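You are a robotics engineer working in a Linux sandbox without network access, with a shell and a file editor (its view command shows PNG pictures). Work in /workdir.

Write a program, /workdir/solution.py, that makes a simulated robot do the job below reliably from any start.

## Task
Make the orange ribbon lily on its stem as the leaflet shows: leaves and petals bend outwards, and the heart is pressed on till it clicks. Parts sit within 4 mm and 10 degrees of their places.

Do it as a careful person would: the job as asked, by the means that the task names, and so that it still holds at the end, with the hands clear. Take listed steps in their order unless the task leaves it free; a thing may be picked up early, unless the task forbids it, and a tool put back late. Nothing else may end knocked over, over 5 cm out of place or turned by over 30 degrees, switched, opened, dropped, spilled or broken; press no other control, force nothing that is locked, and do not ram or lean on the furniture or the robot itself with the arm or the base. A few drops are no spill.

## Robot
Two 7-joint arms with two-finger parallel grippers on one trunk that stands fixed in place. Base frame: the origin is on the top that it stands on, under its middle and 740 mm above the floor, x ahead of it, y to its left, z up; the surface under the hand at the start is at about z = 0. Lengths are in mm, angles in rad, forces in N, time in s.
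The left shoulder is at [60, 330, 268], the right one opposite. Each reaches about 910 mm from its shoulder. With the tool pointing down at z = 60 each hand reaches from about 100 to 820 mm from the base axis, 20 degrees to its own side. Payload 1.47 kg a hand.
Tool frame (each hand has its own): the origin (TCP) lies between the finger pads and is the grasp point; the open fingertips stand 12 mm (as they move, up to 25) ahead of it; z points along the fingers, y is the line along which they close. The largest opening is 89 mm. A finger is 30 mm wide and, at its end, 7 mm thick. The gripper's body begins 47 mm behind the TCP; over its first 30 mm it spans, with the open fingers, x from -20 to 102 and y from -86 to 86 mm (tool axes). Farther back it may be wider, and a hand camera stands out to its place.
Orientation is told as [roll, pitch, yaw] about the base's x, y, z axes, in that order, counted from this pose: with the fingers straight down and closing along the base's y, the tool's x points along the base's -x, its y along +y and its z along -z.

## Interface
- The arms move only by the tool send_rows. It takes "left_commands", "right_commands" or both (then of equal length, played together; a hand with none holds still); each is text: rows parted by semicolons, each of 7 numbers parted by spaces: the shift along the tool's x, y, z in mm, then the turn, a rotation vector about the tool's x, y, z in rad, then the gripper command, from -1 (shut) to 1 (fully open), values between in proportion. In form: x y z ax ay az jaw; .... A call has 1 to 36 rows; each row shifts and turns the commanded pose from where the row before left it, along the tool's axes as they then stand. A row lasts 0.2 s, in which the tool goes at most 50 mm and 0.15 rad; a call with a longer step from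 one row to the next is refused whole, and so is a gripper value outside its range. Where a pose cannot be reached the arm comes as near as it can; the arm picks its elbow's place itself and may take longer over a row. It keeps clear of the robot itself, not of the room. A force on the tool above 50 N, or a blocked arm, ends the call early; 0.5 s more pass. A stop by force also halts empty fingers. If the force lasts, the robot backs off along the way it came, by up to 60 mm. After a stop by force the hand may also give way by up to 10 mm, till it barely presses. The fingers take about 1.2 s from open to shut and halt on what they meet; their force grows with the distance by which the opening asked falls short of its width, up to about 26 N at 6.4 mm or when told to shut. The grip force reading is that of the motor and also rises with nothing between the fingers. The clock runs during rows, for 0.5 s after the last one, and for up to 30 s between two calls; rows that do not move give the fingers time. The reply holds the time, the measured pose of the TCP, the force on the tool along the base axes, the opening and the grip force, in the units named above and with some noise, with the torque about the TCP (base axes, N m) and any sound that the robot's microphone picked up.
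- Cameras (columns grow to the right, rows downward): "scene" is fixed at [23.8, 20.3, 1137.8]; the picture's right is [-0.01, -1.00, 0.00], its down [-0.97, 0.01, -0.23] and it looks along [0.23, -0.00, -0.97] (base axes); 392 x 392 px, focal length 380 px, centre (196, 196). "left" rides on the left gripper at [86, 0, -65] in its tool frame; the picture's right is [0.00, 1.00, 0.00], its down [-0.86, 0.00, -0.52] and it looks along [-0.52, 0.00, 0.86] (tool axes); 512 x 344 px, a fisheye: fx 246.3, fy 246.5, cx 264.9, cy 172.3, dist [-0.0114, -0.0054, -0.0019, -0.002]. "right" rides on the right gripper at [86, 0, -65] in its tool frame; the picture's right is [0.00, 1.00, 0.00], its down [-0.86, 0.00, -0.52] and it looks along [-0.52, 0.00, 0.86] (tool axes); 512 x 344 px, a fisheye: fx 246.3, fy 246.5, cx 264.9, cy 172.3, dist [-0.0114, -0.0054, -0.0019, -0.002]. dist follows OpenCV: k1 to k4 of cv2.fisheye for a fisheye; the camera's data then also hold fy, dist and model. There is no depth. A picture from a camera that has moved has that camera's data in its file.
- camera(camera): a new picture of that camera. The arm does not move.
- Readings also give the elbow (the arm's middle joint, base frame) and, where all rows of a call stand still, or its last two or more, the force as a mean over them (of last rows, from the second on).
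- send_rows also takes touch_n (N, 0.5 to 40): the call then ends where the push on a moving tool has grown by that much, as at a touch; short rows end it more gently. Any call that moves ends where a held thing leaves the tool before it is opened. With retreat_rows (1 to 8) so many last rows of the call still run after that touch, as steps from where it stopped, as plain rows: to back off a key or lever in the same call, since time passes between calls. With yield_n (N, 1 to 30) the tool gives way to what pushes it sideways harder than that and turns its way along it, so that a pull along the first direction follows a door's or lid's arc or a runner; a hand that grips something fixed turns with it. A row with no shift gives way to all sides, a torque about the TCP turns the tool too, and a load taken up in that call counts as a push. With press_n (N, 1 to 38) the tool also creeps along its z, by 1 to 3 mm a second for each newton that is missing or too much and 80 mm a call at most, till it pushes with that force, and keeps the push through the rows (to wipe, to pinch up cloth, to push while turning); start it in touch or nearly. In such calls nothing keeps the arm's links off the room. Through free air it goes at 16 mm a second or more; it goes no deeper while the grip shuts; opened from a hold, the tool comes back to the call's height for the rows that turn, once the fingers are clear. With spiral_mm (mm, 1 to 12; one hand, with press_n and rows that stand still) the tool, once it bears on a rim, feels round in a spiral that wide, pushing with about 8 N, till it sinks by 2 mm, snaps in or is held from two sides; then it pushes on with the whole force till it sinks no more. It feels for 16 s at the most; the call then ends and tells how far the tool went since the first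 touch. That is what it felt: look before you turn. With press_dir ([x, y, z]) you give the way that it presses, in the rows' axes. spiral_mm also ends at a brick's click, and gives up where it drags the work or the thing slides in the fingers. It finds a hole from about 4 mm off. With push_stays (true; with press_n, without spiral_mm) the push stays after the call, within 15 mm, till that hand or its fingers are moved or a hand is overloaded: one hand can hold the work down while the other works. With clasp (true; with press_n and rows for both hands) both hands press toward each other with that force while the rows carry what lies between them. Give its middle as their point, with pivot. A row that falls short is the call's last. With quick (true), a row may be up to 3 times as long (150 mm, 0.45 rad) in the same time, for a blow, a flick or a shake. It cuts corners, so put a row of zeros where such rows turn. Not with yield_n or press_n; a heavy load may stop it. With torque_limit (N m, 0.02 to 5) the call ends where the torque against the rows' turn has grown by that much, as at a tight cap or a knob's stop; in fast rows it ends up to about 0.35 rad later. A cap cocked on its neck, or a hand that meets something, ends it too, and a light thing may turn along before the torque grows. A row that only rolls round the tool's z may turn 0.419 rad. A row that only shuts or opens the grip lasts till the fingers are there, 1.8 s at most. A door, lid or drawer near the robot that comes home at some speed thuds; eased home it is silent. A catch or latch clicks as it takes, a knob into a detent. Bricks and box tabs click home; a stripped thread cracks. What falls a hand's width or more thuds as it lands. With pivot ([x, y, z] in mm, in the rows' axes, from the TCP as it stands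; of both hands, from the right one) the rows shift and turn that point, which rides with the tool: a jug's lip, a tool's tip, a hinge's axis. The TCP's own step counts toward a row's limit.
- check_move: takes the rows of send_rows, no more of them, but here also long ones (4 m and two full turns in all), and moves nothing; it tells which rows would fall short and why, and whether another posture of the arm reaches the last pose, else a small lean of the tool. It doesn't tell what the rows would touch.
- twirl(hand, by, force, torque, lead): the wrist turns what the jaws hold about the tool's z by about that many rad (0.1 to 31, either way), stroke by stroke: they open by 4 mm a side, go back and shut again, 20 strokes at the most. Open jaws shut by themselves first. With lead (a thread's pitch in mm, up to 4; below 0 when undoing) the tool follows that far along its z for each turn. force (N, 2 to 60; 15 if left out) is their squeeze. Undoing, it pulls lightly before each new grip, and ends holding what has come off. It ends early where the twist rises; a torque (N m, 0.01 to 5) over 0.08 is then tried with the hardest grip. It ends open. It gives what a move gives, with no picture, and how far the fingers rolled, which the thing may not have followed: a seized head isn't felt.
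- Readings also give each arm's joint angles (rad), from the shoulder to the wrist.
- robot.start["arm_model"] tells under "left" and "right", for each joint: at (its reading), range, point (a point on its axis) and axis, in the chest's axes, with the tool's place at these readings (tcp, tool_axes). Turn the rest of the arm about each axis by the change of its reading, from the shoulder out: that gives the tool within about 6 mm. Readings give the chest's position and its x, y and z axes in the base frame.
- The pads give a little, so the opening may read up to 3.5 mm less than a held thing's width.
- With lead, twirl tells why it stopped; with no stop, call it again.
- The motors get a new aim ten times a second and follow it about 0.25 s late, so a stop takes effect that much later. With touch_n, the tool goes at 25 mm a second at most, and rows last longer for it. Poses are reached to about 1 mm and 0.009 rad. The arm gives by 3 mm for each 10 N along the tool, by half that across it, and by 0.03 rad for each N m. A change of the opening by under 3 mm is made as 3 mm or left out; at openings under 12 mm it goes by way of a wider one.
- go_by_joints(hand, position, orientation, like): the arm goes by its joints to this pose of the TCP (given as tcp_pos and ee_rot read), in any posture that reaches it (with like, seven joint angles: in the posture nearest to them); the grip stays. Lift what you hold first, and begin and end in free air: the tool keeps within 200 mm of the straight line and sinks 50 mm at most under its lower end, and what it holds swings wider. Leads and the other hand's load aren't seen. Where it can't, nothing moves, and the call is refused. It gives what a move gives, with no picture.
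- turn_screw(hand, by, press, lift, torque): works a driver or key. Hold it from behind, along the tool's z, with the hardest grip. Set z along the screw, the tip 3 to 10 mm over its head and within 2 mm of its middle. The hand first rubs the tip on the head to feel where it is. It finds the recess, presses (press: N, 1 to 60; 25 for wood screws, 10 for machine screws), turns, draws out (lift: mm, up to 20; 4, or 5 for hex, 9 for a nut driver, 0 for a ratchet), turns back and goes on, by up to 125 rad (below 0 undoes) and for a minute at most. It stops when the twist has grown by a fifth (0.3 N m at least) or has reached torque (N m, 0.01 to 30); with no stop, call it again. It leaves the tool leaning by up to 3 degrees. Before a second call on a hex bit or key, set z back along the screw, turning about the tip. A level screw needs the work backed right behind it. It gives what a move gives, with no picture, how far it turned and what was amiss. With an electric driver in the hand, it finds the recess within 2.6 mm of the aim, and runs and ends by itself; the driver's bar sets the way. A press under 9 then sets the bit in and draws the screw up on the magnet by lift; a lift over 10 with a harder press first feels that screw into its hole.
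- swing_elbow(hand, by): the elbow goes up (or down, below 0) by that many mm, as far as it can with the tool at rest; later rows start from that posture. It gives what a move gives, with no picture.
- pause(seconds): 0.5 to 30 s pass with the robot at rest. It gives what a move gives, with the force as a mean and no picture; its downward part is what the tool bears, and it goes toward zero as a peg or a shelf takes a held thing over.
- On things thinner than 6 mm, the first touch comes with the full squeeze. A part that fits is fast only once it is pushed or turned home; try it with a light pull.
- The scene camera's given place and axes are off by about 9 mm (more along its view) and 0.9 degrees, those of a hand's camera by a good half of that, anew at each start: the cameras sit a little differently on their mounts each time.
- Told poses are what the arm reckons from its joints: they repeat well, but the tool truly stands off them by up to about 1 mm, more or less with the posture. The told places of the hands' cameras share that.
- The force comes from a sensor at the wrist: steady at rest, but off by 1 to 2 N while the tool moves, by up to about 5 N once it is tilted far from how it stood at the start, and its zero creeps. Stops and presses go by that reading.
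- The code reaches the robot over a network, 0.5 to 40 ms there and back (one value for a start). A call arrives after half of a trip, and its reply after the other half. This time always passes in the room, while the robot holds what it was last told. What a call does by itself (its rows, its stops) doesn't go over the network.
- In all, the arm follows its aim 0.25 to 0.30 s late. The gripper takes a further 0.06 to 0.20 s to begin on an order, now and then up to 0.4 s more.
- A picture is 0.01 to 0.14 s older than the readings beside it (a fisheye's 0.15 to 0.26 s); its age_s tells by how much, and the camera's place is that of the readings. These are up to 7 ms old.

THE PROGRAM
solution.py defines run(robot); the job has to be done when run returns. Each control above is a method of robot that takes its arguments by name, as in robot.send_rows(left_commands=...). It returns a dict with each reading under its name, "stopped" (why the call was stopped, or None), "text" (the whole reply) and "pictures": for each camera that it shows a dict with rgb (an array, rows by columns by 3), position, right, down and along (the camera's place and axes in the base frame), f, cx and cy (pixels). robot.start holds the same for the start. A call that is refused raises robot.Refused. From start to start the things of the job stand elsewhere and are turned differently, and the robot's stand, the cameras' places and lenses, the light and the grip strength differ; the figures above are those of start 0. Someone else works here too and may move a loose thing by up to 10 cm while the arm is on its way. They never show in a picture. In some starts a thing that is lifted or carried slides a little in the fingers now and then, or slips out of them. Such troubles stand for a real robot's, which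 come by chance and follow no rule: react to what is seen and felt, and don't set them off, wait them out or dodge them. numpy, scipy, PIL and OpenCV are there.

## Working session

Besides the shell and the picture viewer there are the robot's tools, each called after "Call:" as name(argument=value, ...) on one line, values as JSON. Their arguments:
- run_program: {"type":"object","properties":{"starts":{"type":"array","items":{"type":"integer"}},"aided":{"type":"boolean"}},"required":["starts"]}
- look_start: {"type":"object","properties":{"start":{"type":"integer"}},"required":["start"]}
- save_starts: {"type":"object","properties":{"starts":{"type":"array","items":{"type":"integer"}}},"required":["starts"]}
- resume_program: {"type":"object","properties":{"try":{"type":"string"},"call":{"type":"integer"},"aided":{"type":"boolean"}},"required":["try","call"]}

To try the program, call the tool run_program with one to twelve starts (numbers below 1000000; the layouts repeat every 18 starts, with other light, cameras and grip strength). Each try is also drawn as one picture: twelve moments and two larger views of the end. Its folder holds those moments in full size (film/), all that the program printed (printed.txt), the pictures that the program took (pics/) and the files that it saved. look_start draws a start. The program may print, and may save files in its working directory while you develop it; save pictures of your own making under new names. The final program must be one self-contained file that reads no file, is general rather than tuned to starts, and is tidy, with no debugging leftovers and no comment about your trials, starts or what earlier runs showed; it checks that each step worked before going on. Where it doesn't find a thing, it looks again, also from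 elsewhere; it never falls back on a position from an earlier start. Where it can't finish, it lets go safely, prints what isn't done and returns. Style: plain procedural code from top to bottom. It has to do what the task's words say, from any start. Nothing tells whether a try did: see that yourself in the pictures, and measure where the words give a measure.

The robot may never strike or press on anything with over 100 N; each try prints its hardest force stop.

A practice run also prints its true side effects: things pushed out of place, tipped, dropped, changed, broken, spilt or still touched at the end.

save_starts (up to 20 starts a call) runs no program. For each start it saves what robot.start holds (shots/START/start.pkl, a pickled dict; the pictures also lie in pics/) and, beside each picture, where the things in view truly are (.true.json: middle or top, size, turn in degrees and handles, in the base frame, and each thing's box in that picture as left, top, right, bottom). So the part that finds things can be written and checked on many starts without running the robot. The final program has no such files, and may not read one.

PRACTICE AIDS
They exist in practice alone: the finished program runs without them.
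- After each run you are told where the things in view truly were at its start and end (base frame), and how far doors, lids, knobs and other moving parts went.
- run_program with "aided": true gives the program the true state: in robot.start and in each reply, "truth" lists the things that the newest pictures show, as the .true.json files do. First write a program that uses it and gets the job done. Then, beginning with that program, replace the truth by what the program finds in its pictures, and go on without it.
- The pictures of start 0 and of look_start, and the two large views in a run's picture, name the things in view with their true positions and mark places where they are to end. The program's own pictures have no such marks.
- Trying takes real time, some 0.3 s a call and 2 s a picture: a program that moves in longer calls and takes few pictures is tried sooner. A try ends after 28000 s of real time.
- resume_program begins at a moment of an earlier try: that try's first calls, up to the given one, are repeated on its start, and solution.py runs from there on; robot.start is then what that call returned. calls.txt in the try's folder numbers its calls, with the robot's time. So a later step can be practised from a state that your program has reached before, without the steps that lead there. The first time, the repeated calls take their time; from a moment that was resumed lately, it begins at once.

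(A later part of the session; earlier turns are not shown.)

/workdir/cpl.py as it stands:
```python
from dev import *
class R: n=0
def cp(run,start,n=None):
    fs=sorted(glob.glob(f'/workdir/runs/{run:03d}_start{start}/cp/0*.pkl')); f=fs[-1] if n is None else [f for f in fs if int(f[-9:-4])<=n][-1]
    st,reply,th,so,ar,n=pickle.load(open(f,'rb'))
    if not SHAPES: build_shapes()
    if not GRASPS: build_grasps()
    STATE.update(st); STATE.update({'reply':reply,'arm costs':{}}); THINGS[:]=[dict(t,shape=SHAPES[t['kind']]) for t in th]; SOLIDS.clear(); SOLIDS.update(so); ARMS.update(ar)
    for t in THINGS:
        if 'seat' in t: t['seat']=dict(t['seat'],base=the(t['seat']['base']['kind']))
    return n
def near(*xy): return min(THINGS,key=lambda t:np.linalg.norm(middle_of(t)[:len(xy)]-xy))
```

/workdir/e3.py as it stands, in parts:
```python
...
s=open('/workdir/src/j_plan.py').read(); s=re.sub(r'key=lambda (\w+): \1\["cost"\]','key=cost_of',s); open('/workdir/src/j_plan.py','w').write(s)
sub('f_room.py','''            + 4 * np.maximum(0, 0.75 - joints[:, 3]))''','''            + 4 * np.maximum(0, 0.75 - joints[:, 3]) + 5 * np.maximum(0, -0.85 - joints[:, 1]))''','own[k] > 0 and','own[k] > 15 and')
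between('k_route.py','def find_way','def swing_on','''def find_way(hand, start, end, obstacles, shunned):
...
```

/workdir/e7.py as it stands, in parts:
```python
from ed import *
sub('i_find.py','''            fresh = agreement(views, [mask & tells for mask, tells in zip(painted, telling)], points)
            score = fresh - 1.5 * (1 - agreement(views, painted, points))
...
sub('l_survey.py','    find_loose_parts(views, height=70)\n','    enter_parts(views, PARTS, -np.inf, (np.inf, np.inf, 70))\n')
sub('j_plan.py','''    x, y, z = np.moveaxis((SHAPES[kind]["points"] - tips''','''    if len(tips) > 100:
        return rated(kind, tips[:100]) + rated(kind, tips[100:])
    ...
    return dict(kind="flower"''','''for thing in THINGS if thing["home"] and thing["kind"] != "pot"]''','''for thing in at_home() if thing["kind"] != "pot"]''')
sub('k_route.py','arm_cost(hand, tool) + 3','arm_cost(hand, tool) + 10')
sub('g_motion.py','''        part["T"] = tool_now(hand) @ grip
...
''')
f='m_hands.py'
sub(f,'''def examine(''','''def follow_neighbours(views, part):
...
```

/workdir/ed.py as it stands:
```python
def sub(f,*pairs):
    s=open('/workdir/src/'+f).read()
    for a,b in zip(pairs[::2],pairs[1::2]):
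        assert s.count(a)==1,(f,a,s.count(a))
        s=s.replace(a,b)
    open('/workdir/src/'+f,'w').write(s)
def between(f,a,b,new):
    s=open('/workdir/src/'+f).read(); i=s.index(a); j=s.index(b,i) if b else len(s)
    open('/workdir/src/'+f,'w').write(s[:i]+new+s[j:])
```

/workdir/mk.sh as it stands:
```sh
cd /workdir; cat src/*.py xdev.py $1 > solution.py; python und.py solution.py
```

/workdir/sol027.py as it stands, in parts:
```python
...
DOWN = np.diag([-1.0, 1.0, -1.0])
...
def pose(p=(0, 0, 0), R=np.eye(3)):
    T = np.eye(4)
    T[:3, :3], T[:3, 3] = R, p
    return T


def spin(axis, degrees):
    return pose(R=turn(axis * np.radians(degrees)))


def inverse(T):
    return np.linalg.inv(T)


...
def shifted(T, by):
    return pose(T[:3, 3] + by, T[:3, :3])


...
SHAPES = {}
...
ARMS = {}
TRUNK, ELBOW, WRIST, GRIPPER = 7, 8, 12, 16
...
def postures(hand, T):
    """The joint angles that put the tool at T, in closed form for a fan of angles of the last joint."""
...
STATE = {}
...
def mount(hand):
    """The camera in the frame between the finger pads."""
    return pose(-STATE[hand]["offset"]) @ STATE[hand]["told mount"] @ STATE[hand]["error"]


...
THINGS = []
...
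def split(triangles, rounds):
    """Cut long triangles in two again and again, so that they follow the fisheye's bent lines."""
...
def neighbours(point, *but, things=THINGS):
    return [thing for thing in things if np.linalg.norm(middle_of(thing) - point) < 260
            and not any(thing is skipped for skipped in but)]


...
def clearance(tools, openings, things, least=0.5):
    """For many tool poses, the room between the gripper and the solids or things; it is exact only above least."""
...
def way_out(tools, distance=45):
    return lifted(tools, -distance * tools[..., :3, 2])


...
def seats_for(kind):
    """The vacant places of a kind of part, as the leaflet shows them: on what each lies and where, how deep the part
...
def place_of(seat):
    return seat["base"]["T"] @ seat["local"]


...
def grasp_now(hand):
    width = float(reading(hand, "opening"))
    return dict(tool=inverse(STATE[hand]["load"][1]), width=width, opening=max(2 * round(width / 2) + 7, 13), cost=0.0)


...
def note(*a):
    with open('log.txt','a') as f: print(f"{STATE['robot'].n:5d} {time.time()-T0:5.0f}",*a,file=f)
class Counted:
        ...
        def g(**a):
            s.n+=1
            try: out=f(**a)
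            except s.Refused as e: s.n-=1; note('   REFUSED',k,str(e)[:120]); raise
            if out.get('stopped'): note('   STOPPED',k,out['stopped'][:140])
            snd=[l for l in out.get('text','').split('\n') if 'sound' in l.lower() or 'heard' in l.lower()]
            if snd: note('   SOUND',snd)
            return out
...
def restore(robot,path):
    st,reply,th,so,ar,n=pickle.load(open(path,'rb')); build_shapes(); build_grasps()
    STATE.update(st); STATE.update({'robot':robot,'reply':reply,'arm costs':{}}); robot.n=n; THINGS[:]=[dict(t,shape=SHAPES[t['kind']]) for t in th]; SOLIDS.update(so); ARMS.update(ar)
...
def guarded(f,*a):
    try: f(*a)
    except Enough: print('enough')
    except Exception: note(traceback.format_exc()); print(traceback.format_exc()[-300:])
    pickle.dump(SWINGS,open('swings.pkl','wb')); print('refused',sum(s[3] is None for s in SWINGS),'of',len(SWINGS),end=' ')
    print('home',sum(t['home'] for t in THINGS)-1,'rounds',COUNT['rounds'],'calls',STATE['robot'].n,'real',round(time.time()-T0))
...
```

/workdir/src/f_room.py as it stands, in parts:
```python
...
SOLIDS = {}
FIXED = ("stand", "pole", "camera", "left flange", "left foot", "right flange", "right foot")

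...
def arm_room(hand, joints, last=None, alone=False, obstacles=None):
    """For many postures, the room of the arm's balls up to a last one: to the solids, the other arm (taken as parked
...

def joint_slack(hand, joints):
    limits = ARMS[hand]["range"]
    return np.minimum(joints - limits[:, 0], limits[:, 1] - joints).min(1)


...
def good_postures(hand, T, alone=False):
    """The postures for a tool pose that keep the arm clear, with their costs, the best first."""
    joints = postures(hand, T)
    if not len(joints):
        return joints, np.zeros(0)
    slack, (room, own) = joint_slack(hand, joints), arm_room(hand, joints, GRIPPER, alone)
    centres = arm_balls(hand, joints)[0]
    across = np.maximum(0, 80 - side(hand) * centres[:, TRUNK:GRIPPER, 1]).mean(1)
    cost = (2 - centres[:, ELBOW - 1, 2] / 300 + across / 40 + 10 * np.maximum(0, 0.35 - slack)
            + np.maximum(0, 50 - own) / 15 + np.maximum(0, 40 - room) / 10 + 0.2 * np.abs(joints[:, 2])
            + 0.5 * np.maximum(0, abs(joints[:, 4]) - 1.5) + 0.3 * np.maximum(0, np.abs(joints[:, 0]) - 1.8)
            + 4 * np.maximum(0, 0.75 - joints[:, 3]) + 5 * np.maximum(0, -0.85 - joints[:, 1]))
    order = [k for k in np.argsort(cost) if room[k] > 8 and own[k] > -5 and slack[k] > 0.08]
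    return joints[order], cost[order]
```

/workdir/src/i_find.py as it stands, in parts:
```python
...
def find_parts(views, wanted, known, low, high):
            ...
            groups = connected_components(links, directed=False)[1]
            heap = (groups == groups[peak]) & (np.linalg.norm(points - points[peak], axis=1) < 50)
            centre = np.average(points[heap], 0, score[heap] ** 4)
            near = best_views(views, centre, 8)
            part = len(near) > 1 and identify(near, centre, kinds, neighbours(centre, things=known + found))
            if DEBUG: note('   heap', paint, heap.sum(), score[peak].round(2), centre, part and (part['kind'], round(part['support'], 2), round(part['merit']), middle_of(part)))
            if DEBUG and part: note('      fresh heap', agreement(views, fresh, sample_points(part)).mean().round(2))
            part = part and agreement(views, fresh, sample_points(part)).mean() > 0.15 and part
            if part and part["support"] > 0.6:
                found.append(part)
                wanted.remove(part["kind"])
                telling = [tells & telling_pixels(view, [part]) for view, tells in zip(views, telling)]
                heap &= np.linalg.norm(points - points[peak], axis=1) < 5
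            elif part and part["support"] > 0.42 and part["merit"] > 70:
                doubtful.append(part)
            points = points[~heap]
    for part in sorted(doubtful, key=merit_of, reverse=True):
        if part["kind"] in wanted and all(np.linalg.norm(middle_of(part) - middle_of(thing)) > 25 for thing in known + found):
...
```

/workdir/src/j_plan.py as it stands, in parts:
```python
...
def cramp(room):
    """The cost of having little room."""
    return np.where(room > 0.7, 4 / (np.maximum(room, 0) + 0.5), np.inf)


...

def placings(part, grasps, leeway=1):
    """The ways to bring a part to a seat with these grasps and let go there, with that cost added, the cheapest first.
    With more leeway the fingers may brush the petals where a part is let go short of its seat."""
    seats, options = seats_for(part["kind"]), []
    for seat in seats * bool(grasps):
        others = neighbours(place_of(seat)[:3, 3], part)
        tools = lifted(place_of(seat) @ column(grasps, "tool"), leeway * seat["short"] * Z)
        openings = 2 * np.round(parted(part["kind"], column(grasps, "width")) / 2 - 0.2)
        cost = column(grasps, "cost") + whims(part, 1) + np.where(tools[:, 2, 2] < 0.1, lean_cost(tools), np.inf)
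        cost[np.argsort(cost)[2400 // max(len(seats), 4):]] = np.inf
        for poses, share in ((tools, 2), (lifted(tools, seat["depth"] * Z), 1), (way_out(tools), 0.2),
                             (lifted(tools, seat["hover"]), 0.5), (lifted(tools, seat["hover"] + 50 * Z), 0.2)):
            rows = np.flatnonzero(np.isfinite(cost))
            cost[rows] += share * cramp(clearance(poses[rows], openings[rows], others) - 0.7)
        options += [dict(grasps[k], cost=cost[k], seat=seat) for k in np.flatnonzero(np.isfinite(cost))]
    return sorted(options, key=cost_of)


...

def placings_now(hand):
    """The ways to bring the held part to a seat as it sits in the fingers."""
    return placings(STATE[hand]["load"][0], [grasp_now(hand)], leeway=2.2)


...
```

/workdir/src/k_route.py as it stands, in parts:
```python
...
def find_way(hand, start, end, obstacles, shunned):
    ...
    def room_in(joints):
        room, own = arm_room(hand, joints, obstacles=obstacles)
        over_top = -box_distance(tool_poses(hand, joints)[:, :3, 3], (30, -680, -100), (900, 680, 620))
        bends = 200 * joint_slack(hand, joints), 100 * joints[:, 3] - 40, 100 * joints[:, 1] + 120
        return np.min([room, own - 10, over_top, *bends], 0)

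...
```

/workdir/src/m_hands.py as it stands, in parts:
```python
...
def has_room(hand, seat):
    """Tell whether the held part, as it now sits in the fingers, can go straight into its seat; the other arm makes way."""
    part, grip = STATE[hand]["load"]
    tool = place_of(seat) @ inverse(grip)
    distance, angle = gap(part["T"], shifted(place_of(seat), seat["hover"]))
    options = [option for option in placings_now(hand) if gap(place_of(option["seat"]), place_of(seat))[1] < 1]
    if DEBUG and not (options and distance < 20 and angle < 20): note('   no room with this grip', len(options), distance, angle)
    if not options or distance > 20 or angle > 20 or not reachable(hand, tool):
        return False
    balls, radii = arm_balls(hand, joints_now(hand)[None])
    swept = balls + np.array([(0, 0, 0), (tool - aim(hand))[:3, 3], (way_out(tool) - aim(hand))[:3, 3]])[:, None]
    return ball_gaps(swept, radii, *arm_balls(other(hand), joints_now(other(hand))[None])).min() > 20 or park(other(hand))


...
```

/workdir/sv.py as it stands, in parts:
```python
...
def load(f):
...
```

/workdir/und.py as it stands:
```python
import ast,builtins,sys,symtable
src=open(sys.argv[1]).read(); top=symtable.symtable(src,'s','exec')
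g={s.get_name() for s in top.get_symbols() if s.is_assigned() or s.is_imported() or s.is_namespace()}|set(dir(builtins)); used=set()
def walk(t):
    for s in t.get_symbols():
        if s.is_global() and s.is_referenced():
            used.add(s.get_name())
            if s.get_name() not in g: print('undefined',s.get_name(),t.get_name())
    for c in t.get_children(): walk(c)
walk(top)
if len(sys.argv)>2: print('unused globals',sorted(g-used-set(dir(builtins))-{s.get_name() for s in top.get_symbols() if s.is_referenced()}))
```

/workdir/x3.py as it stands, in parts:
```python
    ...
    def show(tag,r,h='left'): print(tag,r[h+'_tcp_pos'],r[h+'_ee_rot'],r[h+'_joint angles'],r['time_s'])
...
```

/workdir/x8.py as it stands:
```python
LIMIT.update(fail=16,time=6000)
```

```bash
cd /workdir; grep -H "blocked" runs/02[3-7]*/log.txt | cut -c1-60; cat > q1.py <<'E'
from cpl import *
rows=[]
for f in glob.glob('runs/02[57]_start*/swings.pkl'):
    for h,a,b,c,o in pickle.load(open(f,'rb')):
        rows.append((b[3],b[5],c is None,c is not None and np.abs(c-a).max()<0.05 and np.abs(b-a).max()>0.2))
        if rows[-1][3]: print(f,h,a,b)
rows=np.array(rows,float)
for lo in np.arange(2.3,3.1,0.1):
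    r=rows[(rows[:,0]>=lo)&(rows[:,0]<lo+.1)]
    print(round(lo,1),len(r),r[:,2].sum(),r[:,3].sum())
print(len(rows),rows[:,2].sum())
E
OMP_NUM_THREADS=1 python q1.py
cat > q2.py <<'E'
import glob,re,numpy as np
real=[];ghost=[]
for f in glob.glob('runs/02[57]_start*/log.txt'):
    for l in open(f):
        m=re.search(r"heap \d.*\('([a-z ]+)', np.float64\(([\d.]+)\), (-?\d+), array\(\[([^\]]*)\]",l)
        if m:
            p=[float(x) for x in m.group(4).split(',')]
            s=float(m.group(2)); 
            if s>0.55: (ghost if p[1]<-570 else real).append((int(m.group(3)),s,m.group(1),[round(x) for x in p],f[5:16],l.split()[0]))
print(len(real));
for r in sorted(real)[:28]: print(r)
print(); 
for r in sorted(ghost)[-14:]: print(r)
E
python q2.py
```

```text
runs/025_start27/log.txt: 1791  3879    STOPPED send_rows st
runs/025_start27/log.txt: 1792  3881    STOPPED send_rows st
runs/025_start27/log.txt: 1902  4328    STOPPED send_rows st
runs/025_start29/log.txt: 2060  5309    STOPPED go_by_joints
runs/027_start34/log.txt:  571   966    STOPPED go_by_joints
runs/025_start29/swings.pkl right [ 1.96  0.83 -0.75  1.26  2.33 -1.2   1.8 ] [ 2.4   0.22 -1.29  2.17  1.84 -0.96  1.75]
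runs/025_start29/swings.pkl left [-1.01  1.43  2.7   3.02 -1.67  1.99 -1.4 ] [-0.37  1.07  1.94  2.35 -2.52  2.09 -1.34]
runs/025_start32/swings.pkl left [ 0.02 -1.23  0.8   2.77  1.27  0.79  2.39] [ 0.09 -0.5   0.84  2.42  1.92  0.21  1.68]
runs/025_start32/swings.pkl left [ 1.45 -0.92 -0.59  2.83 -1.27  0.52 -2.13] [ 2.14 -0.69 -1.05  2.43 -1.96  0.52 -1.41]
runs/027_start34/swings.pkl left [ 0.84 -0.01  0.88  2.92  1.96 -1.17  1.84] [ 1.32 -0.04  0.54  2.93  1.96 -1.16  1.94]
runs/025_start27/swings.pkl left [-0.88 -0.55  0.57  1.92  1.1   2.02  1.29] [-0.98  0.32  1.03  0.88  0.62  2.46  1.68]
runs/025_start27/swings.pkl left [-0.88 -0.55  0.57  1.92  1.1   2.03  1.29] [-0.98  0.32  1.03  0.88  0.62  2.46  1.68]
runs/025_start27/swings.pkl left [ 1.08 -0.61 -0.64  1.95  0.45  1.43  1.85] [ 2.13 -0.71 -1.38  0.8  -0.08  2.38  2.16]
runs/025_start27/swings.pkl right [-0.93 -0.35  1.45  1.33  0.64  1.52  2.39] [-1.03 -0.28  1.03  0.78  0.98  2.19  2.64]
runs/025_start27/swings.pkl right [0.86 0.01 0.03 1.37 0.18 1.38 2.64] [ 1.23 -0.07 -0.42  0.81  0.34  1.97  2.78]
runs/025_start27/swings.pkl right [-0.93 -0.34  1.45  1.33  0.64  1.52  2.39] [-1.03 -0.28  1.03  0.78  0.98  2.19  2.64]
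runs/025_start27/swings.pkl right [-0.93 -0.34  1.45  1.33  0.64  1.52  2.39] [-0.51 -0.13  0.95  0.8   0.63  2.03  2.71]
runs/025_start27/swings.pkl right [0.49 0.02 0.4  1.36 0.18 1.39 2.65] [ 1.23 -0.07 -0.42  0.81  0.34  1.97  2.78]
runs/025_start27/swings.pkl right [0.49 0.02 0.4  1.36 0.18 1.39 2.65] [ 1.23 -0.07 -0.42  0.81  0.34  1.97  2.78]
2.3 792 58.0 1.0
2.4 636 27.0 2.0
2.5 688 42.0 0.0
2.6 772 25.0 0.0
2.7 834 15.0 0.0
2.8 476 29.0 0.0
2.9 238 67.0 1.0
3.0 10 1.0 0.0
3.1 0 0.0 0.0
8240 359.0
408
(28, 0.57, 'short leaf', [406, 199, 0], '027_start35', '76')
(28, 0.64, 'small ring', [284, 299, 34], '027_start36', '453')
(54, 0.68, 'small ring', [420, 499, 3], '027_start39', '479')
(62, 0.91, 'small ring', [406, 473, -18], '027_start38', '474')
(115, 0.71, 'upright petal', [475, 544, 15], '025_start22', '79')
(130, 0.79, 'heart', [157, -117, 7], '027_start39', '1112')
(211, 0.7, 'wide petal', [335, 157, 1], '027_start35', '967')
(222, 0.84, 'upright petal', [264, -100, 36], '025_start20', '1222')
(223, 0.86, 'short leaf', [68, -54, 2], '027_start33', '79')
(225, 0.57, 'upright petal', [494, -33, 10], '025_start22', '79')
(227, 0.59, 'short leaf', [368, -401, 3], '027_start35', '76')
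(228, 0.81, 'upright petal', [304, -152, 36], '025_start26', '1336')
(236, 0.97, 'heart', [182, -461, 7], '025_start24', '1961')
(236, 0.97, 'heart', [182, -461, 7], '025_start24', '1965')
(238, 0.82, 'upright petal', [273, -156, 37], '025_start20', '1222')
(243, 0.98, 'heart', [75, 81, 7], '025_start29', '77')
(245, 0.94, 'heart', [169, -146, 20], '027_start34', '77')
(245, 0.97, 'heart', [100, -71, 8], '027_start35', '76')
(248, 0.87, 'upright petal', [539, -530, 1], '025_start24', '1868')
(248, 0.87, 'upright petal', [539, -530, 1], '025_start24', '1902')
(259, 0.96, 'heart', [85, 137, 9], '025_start22', '79')
(261, 0.97, 'heart', [169, -146, 21], '027_start34', '1581')
(262, 0.79, 'upright petal', [298, -166, 37], '025_start20', '79')
(266, 0.73, 'upright petal', [160, 530, 12], '025_start30', '2087')
(268, 0.88, 'upright petal', [303, -210, 36], '025_start26', '1336')
(272, 0.78, 'upright petal', [295, -108, 37], '025_start20', '79')
(272, 0.82, 'upright petal', [272, -229, 37], '027_start34', '77')
(274, 0.81, 'upright petal', [295, -106, 36], '027_start38', '76')

(29, 0.59, 'heart', [39, -757, -1], '025_start24', '1961')
(29, 0.59, 'heart', [39, -757, -1], '025_start24', '1965')
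(94, 0.6, 'large ring', [51, -695, 26], '027_start34', '77')
(176, 0.56, 'long leaf', [218, -744, 58], '027_start35', '76')
```

```bash
cd /workdir; ls runs/027_start34/shots | awk '$1>"01100" && $1<"01400"' | tr '\n' ' '; cat > q1.py <<'E'
from cpl import *
cp(27,34,1105)
for n in (1160,1221,1269,1324):
    views,found,standing,c=pickle.load(open(f'runs/027_start34/shots/{n:05d}_measure.pkl','rb'))
    v=views[-1]; tool=v['camera']@inverse(mount('left'))
    part=dict(found[0],shape=SHAPES['wide petal'])
    THINGS[:]=[dict(t,shape=SHAPES[t['kind']]) for t in standing+found[1:]]
    grasp=dict(tool=inverse(part['T'])@tool,width=30.,opening=37,cost=0.)
    print(n,v['hand'],tool[:3,3],tool[:3,2],part['T'][:3,3],[(t['kind'],t['home']) for t in THINGS if not t['home']])
    for seat in seats_for('wide petal'):
        T=place_of(seat)@grasp['tool']; others=neighbours(place_of(seat)[:3,3],part)
        print('  ',place_of(seat)[:3,3],T[:3,2],[clearance(P[None],np.array([34.]),others,-9)[0].round(1) for P in (T,shifted(T,seat['depth']*Z),way_out(T),shifted(T,seat['hover']),shifted(T,seat['hover']+50*Z))])
E
OMP_NUM_THREADS=1 python q1.py
```

```text
01105_sits.pkl 01119_refit.pkl 01160_measure.pkl 01221_measure.pkl 01269_measure.pkl 01324_measure.pkl 01376_refit.pkl 1160 left [325.94 105.39 225.14] [-0.05  0.57 -0.82] [328.58  82.71 162.17] [('upright petal', False)]
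   [328.38  78.73 138.1 ] [-0.09  0.58 -0.81] [np.float64(2.8), np.float64(7.6), np.float64(32.4), np.float64(18.1), np.float64(62.9)]
   [314.78  50.77 138.46] [-0.46 -0.39 -0.8 ] [np.float64(2.0), np.float64(8.2), np.float64(32.0), np.float64(17.9), np.float64(63.0)]
1221 left [293.12  40.24 225.65] [-0.46 -0.39 -0.8 ] [310.93  50.8  161.76] [('upright petal', False), ('upright petal', False)]
   [329.84  80.46 138.27] [-0.11  0.58 -0.81] [np.float64(3.2), np.float64(7.9), np.float64(32.1), np.float64(18.4), np.float64(62.3)]
   [316.67  52.3  138.72] [-0.46 -0.39 -0.79] [np.float64(0.0), np.float64(7.7), np.float64(32.7), np.float64(16.8), np.float64(63.8)]
1269 left [326.75 105.66 225.48] [-0.11  0.58 -0.81] [327.5   83.36 161.97] [('upright petal', False)]
   [328.21  78.69 137.92] [-0.1   0.58 -0.81] [np.float64(3.2), np.float64(7.6), np.float64(32.0), np.float64(18.1), np.float64(62.3)]
   [314.69  50.7  138.37] [-0.47 -0.39 -0.79] [np.float64(1.7), np.float64(8.1), np.float64(32.7), np.float64(18.6), np.float64(63.7)]
1324 left [327.87 106.5  224.84] [-0.1   0.58 -0.81] [328.4   84.22 161.23] [('upright petal', False)]
   [328.39  78.65 137.94] [-0.09  0.58 -0.81] [np.float64(3.0), np.float64(7.8), np.float64(32.4), np.float64(18.2), np.float64(62.6)]
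   [314.81  50.68 138.42] [-0.47 -0.38 -0.8 ] [np.float64(1.9), np.float64(8.7), np.float64(32.7), np.float64(18.6), np.float64(63.7)]
```

```bash
cd /workdir; cat > x12.py <<'E'
LIMIT.update(fail=1,time=600,parts=1)
def explain(hand,tag):
    part=STATE[hand]['load'][0]; g=grasp_now(hand)
    for seat in seats_for(part['kind']):
        T=place_of(seat)@g['tool']; others=neighbours(place_of(seat)[:3,3],part)
        note('   EXPL',tag,place_of(seat)[:3,3],g['tool'][:3,3],[float(clearance(P[None],np.array([34.]),others,-9)[0].round(1)) for P in (T,shifted(T,seat['depth']*Z),way_out(T),shifted(T,seat['hover']),shifted(T,seat['hover']+50*Z))],[(o['kind'],float(clearance(T[None],np.array([34.]),[o],-9)[0].round(1))) for o in others if clearance(T[None],np.array([34.]),[o],-9)[0]<6])
_hr=has_room
def has_room(hand,seat):
    explain(hand,'after'); return _hr(hand,seat)
_pi=put_in
def put_in(hand,seat):
    explain(hand,'before'); return _pi(hand,seat)
def run(robot):
    r=Counted(robot); restore(r,'/workdir/runs/027_start34/cp/01105.pkl'); guarded(work)
E
sh mk.sh x12.py; ls runs/027_start34/cp | tr '\n' ' '; sed -n 1103,1108p runs/027_start34/calls.txt; cat x10.py
```

```text
00077.pkl 00186.pkl 00258.pkl 00371.pkl 00457.pkl 00473.pkl 00595.pkl 00692.pkl 00790.pkl 00875.pkl 00971.pkl 01034.pkl 01105.pkl 01353.pkl 01366.pkl 01397.pkl 01430.pkl 01504.pkl 01610.pkl 01725.pkl 01761.pkl 01864.pkl 01980.pkl 02095.pkl 02159.pkl 02254.pkl 02335.pkl 02357.pkl 1103 1915.4 s send_rows
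1104 1915.5 s camera
1105 1915.5 s camera
1106 1921.8 s go_by_joints
1107 1923.0 s send_rows
1108 1925.2 s send_rows
def run(robot): guarded(exp,Counted(robot))
def exp(robot):
    restore(robot,'/workdir/runs/016_start5/cp/00954.pkl'); STATE['reply']=robot.start
    for h in HANDS: STATE[h]['aim']=tcp_now(h)
    h='left'; set_opening(h,40)
    P=pose((339.1,353.3,4.))@spin(Z,-90)
    R=aim(h)[:3,:3]
    move(h,shifted(aim(h),50*Z)); set_opening(h,0)
    tip=apply(P,blade_point('wide petal',1.,0.)); print(tip)
    T=pose(tip+(fingertip(0)+3)*Z+5*P[:3,0],R)
    move(h,shifted(T,20*Z),T,step=10)
    for a in range(0,44,2):
        move(h,shifted(T,-a*Z))
        print(a,tool_now(h)[:3,3],force(h),reading(h,'moment'),STATE['reply']['stopped'] or '')
        if force(h)[2]>42 or STATE['reply']['stopped']: break
    move(h,shifted(aim(h),70*Z),step=5)
    set_opening(h,89); move(h,shifted(aim(h),(-20,0,0)))
    look_at(h,np.array([P[:3,3]]),150,(35,))
```

Call:
resume_program(try="027_start34", call=1105)

```text
start 34: the program ran to its end; ended at 1908 s after 0 calls; force stops 0; side effects: none; picture: runs/028_start34/film.png
truly, at the start (base frame, mm): flower pot middle [330.0, 62.0, 86.0], turned -86.0 degrees; long satin leaf middle [147.0, -195.0, 2.0], turned -75.0 degrees; long satin leaf middle [377.0, -171.0, 41.0], turned 0.0 degrees; short satin leaf middle [367.0, -229.0, 25.0], turned 0.0 degrees; short satin leaf middle [288.0, -408.0, 3.0], turned 157.0 degrees; large petal ring middle [165.0, 471.0, 14.0], turned 100.0 degrees; wide satin petal middle [531.0, 393.0, 1.0], turned 67.0 degrees; wide satin petal middle [298.0, 340.0, 29.0], turned 0.0 degrees; wide satin petal middle [107.0, 196.0, 1.0], turned 68.0 degrees; wide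 satin petal middle [363.0, 527.0, 1.0], turned -135.0 degrees; wide satin petal middle [454.0, 462.0, 1.0], turned -53.0 degrees; wide satin petal middle [335.0, 179.0, 1.0], turned -166.0 degrees; small petal ring middle [384.0, 390.0, 21.0], turned 178.0 degrees; upright satin petal middle [92.0, -62.0, 2.0], turned 156.0 degrees; upright satin petal middle [273.0, -171.0, 38.0], turned 0.0 degrees; upright satin petal middle [273.0, -229.0, 38.0], turned 0.0 degrees
truly, at the end (base frame, mm): flower pot middle [330.0, 62.0, 86.0], turned -86.0 degrees; long satin leaf middle [327.0, 114.0, 80.0], turned 94.0 degrees; long satin leaf middle [334.0, 10.0, 80.0], turned -86.0 degrees; short satin leaf middle [359.0, 64.0, 96.0], turned 4.0 degrees; short satin leaf middle [301.0, 61.0, 96.0], turned -176.0 degrees; large petal ring middle [330.0, 62.0, 142.0], turned 95.0 degrees; wide satin petal middle [531.0, 393.0, 1.0], turned 67.0 degrees; wide satin petal middle [298.0, 340.0, 29.0], turned 0.0 degrees; wide satin petal middle [289.0, 81.0, 163.0], turned 155.0 degrees; wide satin petal middle [367.0, 89.0, 163.0], turned 35.0 degrees; wide satin petal middle [371.0, 43.0, 163.0], turned -25.0 degrees; wide satin petal middle [309.0, 33.0, 57.0], turned -84.0 degrees; small petal ring middle [330.0, 62.0, 155.0], turned -175.0 degrees; upright satin petal middle [92.0, -62.0, 2.0], turned 156.0 degrees; upright satin petal middle [273.0, -171.0, 38.0], turned 0.0 degrees; upright satin petal middle [273.0, -229.0, 38.0], turned 0.0 degrees
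enough
refused 0 of 0 home 10 rounds 0 calls 1105 real 985
```

```bash
cd /workdir; sed -i 's/LIMIT.update(fail=1,time=600,parts=1)/LIMIT.update(fail=1,time=6000,parts=1)/' x12.py; sh mk.sh x12.py
```

```text
(no output)
```

Call:
resume_program(try="027_start34", call=1105)

```text
start 34: the program ran to its end; ended at 2032 s after 79 calls; force stops 0; side effects: none; picture: runs/029_start34/film.png
truly, at the start (base frame, mm): flower pot middle [330.0, 62.0, 86.0], turned -86.0 degrees; long satin leaf middle [147.0, -195.0, 2.0], turned -75.0 degrees; long satin leaf middle [377.0, -171.0, 41.0], turned 0.0 degrees; short satin leaf middle [367.0, -229.0, 25.0], turned 0.0 degrees; short satin leaf middle [288.0, -408.0, 3.0], turned 157.0 degrees; large petal ring middle [165.0, 471.0, 14.0], turned 100.0 degrees; wide satin petal middle [531.0, 393.0, 1.0], turned 67.0 degrees; wide satin petal middle [298.0, 340.0, 29.0], turned 0.0 degrees; wide satin petal middle [107.0, 196.0, 1.0], turned 68.0 degrees; wide satin petal middle [363.0, 527.0, 1.0], turned -135.0 degrees; wide satin petal middle [454.0, 462.0, 1.0], turned -53.0 degrees; wide satin petal middle [335.0, 179.0, 1.0], turned -166.0 degrees; small petal ring middle [384.0, 390.0, 21.0], turned 178.0 degrees; upright satin petal middle [92.0, -62.0, 2.0], turned 156.0 degrees; upright satin petal middle [273.0, -171.0, 38.0], turned 0.0 degrees; upright satin petal middle [273.0, -229.0, 38.0], turned 0.0 degrees
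truly, at the end (base frame, mm): flower pot middle [330.0, 62.0, 86.0], turned -86.0 degrees; long satin leaf middle [327.0, 114.0, 80.0], turned 94.0 degrees; long satin leaf middle [334.0, 10.0, 80.0], turned -86.0 degrees; short satin leaf middle [359.0, 64.0, 96.0], turned 4.0 degrees; short satin leaf middle [301.0, 60.0, 96.0], turned -176.0 degrees; large petal ring middle [330.0, 62.0, 142.0], turned 95.0 degrees; wide satin petal middle [327.0, 107.0, 163.0], turned 95.0 degrees; wide satin petal middle [298.0, 340.0, 29.0], turned 0.0 degrees; wide satin petal middle [289.0, 81.0, 163.0], turned 155.0 degrees; wide satin petal middle [367.0, 88.0, 163.0], turned 35.0 degrees; wide satin petal middle [371.0, 42.0, 163.0], turned -25.0 degrees; wide satin petal middle [309.0, 33.0, 57.0], turned -84.0 degrees; small petal ring middle [330.0, 62.0, 155.0], turned -175.0 degrees; upright satin petal middle [92.0, -62.0, 2.0], turned 156.0 degrees; upright satin petal middle [273.0, -171.0, 38.0], turned 0.0 degrees; upright satin petal middle [273.0, -229.0, 38.0], turned 0.0 degrees
enough
refused 0 of 21 home 11 rounds 1 calls 1184 real 86
```

```bash
cd /workdir; grep -v -E "fresh|REFUSED|no path" runs/029_start34/log.txt | cut -c1-260
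```

```text
 1105     2 PART wide petal [529.75 392.46   2.41]  1
 1119    17    refit wide petal 0.94 [1.71 1.34] [529.13 393.7    1.67]
 1119    17    above -0.63
 1119    18    plan ('left', True, np.float64(7.4), np.float64(29.1), array([-0.14, -0.31, -0.94]))
 1125    24    still there wide petal 0.96 [192. 195.] [0.37 0.47 0.48]
 1130    27    at grasp [-0.69 -0.48 -0.17] [ 0.06 -0.09  0.14] 37.2 37.0
 1131    28    gripped [ 0.1  -0.03  0.15] 29.6 29.1 28.0
 1134    31    holding left 29.6 True 3.3
 1134    31    EXPL before [328.39  80.77 137.49] [26.67  0.1  69.42] [6.7, 11.5, 40.0, 23.3, 69.2] []
 1134    31    EXPL before [315.16  52.64 137.93] [26.67  0.1  69.42] [5.9, 11.3, 41.4, 23.5, 70.0] [('wide petal', 5.9)]
 1139    35    still there flower 0.7 [616. 873.] [0.79 0.16 0.91]
 1156    59    register 3 0.67 [-0.12 -0.54  1.19] 0.2
 1156    60    held 0.85 [-2.27 -1.64  1.81] 5.8
 1156    60    measure 3 0.85 0.79 part [-0.    0.02  0.  ] 0.0 seat [ 0.18 -0.52 -0.38] 0.5
 1156    60    EXPL after [328.23  79.24 138.37] [27.58  1.26 67.95] [6.0, 10.6, 35.3, 22.9, 67.1] []
 1156    60    EXPL after [314.8   51.2  138.52] [27.58  1.26 67.95] [5.5, 10.9, 36.5, 22.8, 67.7] [('wide petal', 5.5)]
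 1180    82    feel 0 0 0 16 0.1 0.1 13.2 -0.0 0.2 0.1|0.2 -0.2 0.4 0.8 0.3 2.4|0.4 -0.2 -0.2 2.1 1.0 5.1
 1180    82    before release [ 0.13  0.42 -0.19] [-1.17  2.01  5.11] 29.6
 1181    84    released [-0.09 -0.1   0.16] 34.0
 1184    86    register 2 0.68 [-0.51  1.11  0.2 ] 0.4
 1184    86    occupant wide petal 0.91 155 True [-0.7  -0.04  0.16] [0.25 3.28 0.46]
```

```bash
cd /workdir; cat > p1.py <<'E'
from ed import *
sub('f_room.py',
'''def joint_slack(hand, joints):
    limits = ARMS[hand]["range"]
    return np.minimum(joints - limits[:, 0], limits[:, 1] - joints).min(1)
''','''def joint_slack(hand, joints):
    limits = ARMS[hand]["range"]
    return np.minimum(joints - limits[:, 0], limits[:, 1] - joints).min(1)
''',
'''FIXED = (''','''FOLDED = 2.86  # With the elbow bent farther than this the forearm comes near the shoulder.
FIXED = (''',
'''own[k] > -5 and slack[k] > 0.08]''','''own[k] > -5 and slack[k] > 0.08 and joints[k, 3] < FOLDED]''')
sub('k_route.py',
'''100 * joints[:, 3] - 40, 100 * joints[:, 1] + 120''','''100 * joints[:, 3] - 40, 22 + 200 * (FOLDED - joints[:, 3]), 100 * joints[:, 1] + 120''')
sub('i_find.py','''if part and part["support"] > 0.6:
                found''','''if part and part["support"] > 0.6 and part["merit"] > 120:
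                found''')
E
python p1.py; cat > q1.py <<'E'
from cpl import *
import json
cp(27,34,473)
# least elbow bend with which a hand reaches straight down to spots near the robot
for p in [(56,87),(67,-55),(82,-98),(92,-62),(80,160),(107,196),(127,0),(75,81),(85,137),(150,250),(165,330),(200,330),(140,474),(118,477),(165,471),(147,-195),(190,-268),(178,200)]:
    h='left' if p[1]>0 else 'right'
    out=[]
    for z in (15,60):
        n=0;m=0
        for yaw in range(0,360,30):
            T=pose((*p,z))@spin(Z,yaw)@pose(R=DOWN)
            j=postures(h,T)
            if len(j):
                r,own=arm_room(h,j,GRIPPER,True); ok=(r>8)&(own>-5)&(joint_slack(h,j)>.08)
                n+=ok.any(); m+=(ok&(j[:,3]<2.86)).any()
        out.append((n,m))
    print(p,out)
E
OMP_NUM_THREADS=1 python q1.py
```

```text
(56, 87) [(np.int64(0), np.int64(0)), (np.int64(0), np.int64(0))]
(67, -55) [(np.int64(0), np.int64(0)), (np.int64(0), np.int64(0))]
(82, -98) [(np.int64(12), np.int64(12)), (np.int64(12), np.int64(12))]
(92, -62) [(np.int64(0), np.int64(0)), (np.int64(12), np.int64(12))]
(80, 160) [(np.int64(10), np.int64(10)), (np.int64(11), np.int64(11))]
(107, 196) [(np.int64(5), np.int64(0)), (np.int64(6), np.int64(0))]
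(127, 0) [(np.int64(12), np.int64(12)), (np.int64(12), np.int64(12))]
(75, 81) [(np.int64(0), np.int64(0)), (np.int64(12), np.int64(12))]
(85, 137) [(np.int64(12), np.int64(12)), (np.int64(12), np.int64(12))]
(150, 250) [(np.int64(0), np.int64(0)), (np.int64(0), np.int64(0))]
(165, 330) [(np.int64(0), np.int64(0)), (np.int64(0), np.int64(0))]
(200, 330) [(np.int64(7), np.int64(0)), (np.int64(3), np.int64(0))]
(140, 474) [(np.int64(10), np.int64(10)), (np.int64(11), np.int64(11))]
(118, 477) [(np.int64(10), np.int64(10)), (np.int64(8), np.int64(8))]
(165, 471) [(np.int64(11), np.int64(11)), (np.int64(11), np.int64(11))]
(147, -195) [(np.int64(10), np.int64(10)), (np.int64(8), np.int64(8))]
(190, -268) [(np.int64(7), np.int64(0)), (np.int64(5), np.int64(0))]
(178, 200) [(np.int64(10), np.int64(10)), (np.int64(11), np.int64(11))]
```

```bash
cd /workdir; cat > p1.py <<'E'
from ed import *
sub('f_room.py',
'''own[k] > -5 and slack[k] > 0.08 and joints[k, 3] < FOLDED]''','''own[k] > -5 and slack[k] > 0.08]''',
'''5 * np.maximum(0, -0.85 - joints[:, 1]))''','''5 * np.maximum(0, -0.85 - joints[:, 1])
            + 30 * np.maximum(0, joints[:, 3] - FOLDED))''')
sub('j_plan.py',
'''def placings(part, grasps, leeway=1):''','''def placings(part, grasps, leeway=1, spare=0.7):''',
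'''    With more leeway the fingers may brush the petals where a part is let go short of its seat."""''',
'''    With more leeway the fingers may brush the petals where a part is let go short of its seat. Some room is kept
    spare for what a closer look may show."""''',
'''cramp(clearance(poses[rows], openings[rows], others) - 0.7)
        options''','''cramp(clearance(poses[rows], openings[rows], others) - spare)
        options''',
'''def placings_now(hand):''','''def placings_now(hand, spare=1.0):''',
'''[grasp_now(hand)], leeway=2.2)''','''[grasp_now(hand)], 2.2, spare)''')
sub('m_hands.py','''for option in placings_now(hand) if gap''','''for option in placings_now(hand, -0.2) if gap''')
E
python p1.py; sed -i 's/def placings_now(hand, spare=1.0)/def placings_now(hand, spare=0.7)/' src/j_plan.py; grep -n "placings_now\|spare" src/*.py; sh mk.sh x8.py; cp solution.py sol030.py
```

```text
src/j_plan.py:234:def placings(part, grasps, leeway=1, spare=0.7):
src/j_plan.py:237:    spare for what a closer look may show."""
src/j_plan.py:248:            cost[rows] += share * cramp(clearance(poses[rows], openings[rows], others) - spare)
src/j_plan.py:307:def placings_now(hand, spare=0.7):
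src/j_plan.py:309:    return placings(STATE[hand]["load"][0], [grasp_now(hand)], 2.2, spare)
src/m_hands.py:337:    options = [option for option in placings_now(hand, -0.2) if gap(place_of(option["seat"]), place_of(seat))[1] < 1]
src/m_hands.py:468:        placing = STATE[hand]["sure"] and handiest(placings_now(hand), [hand])
```

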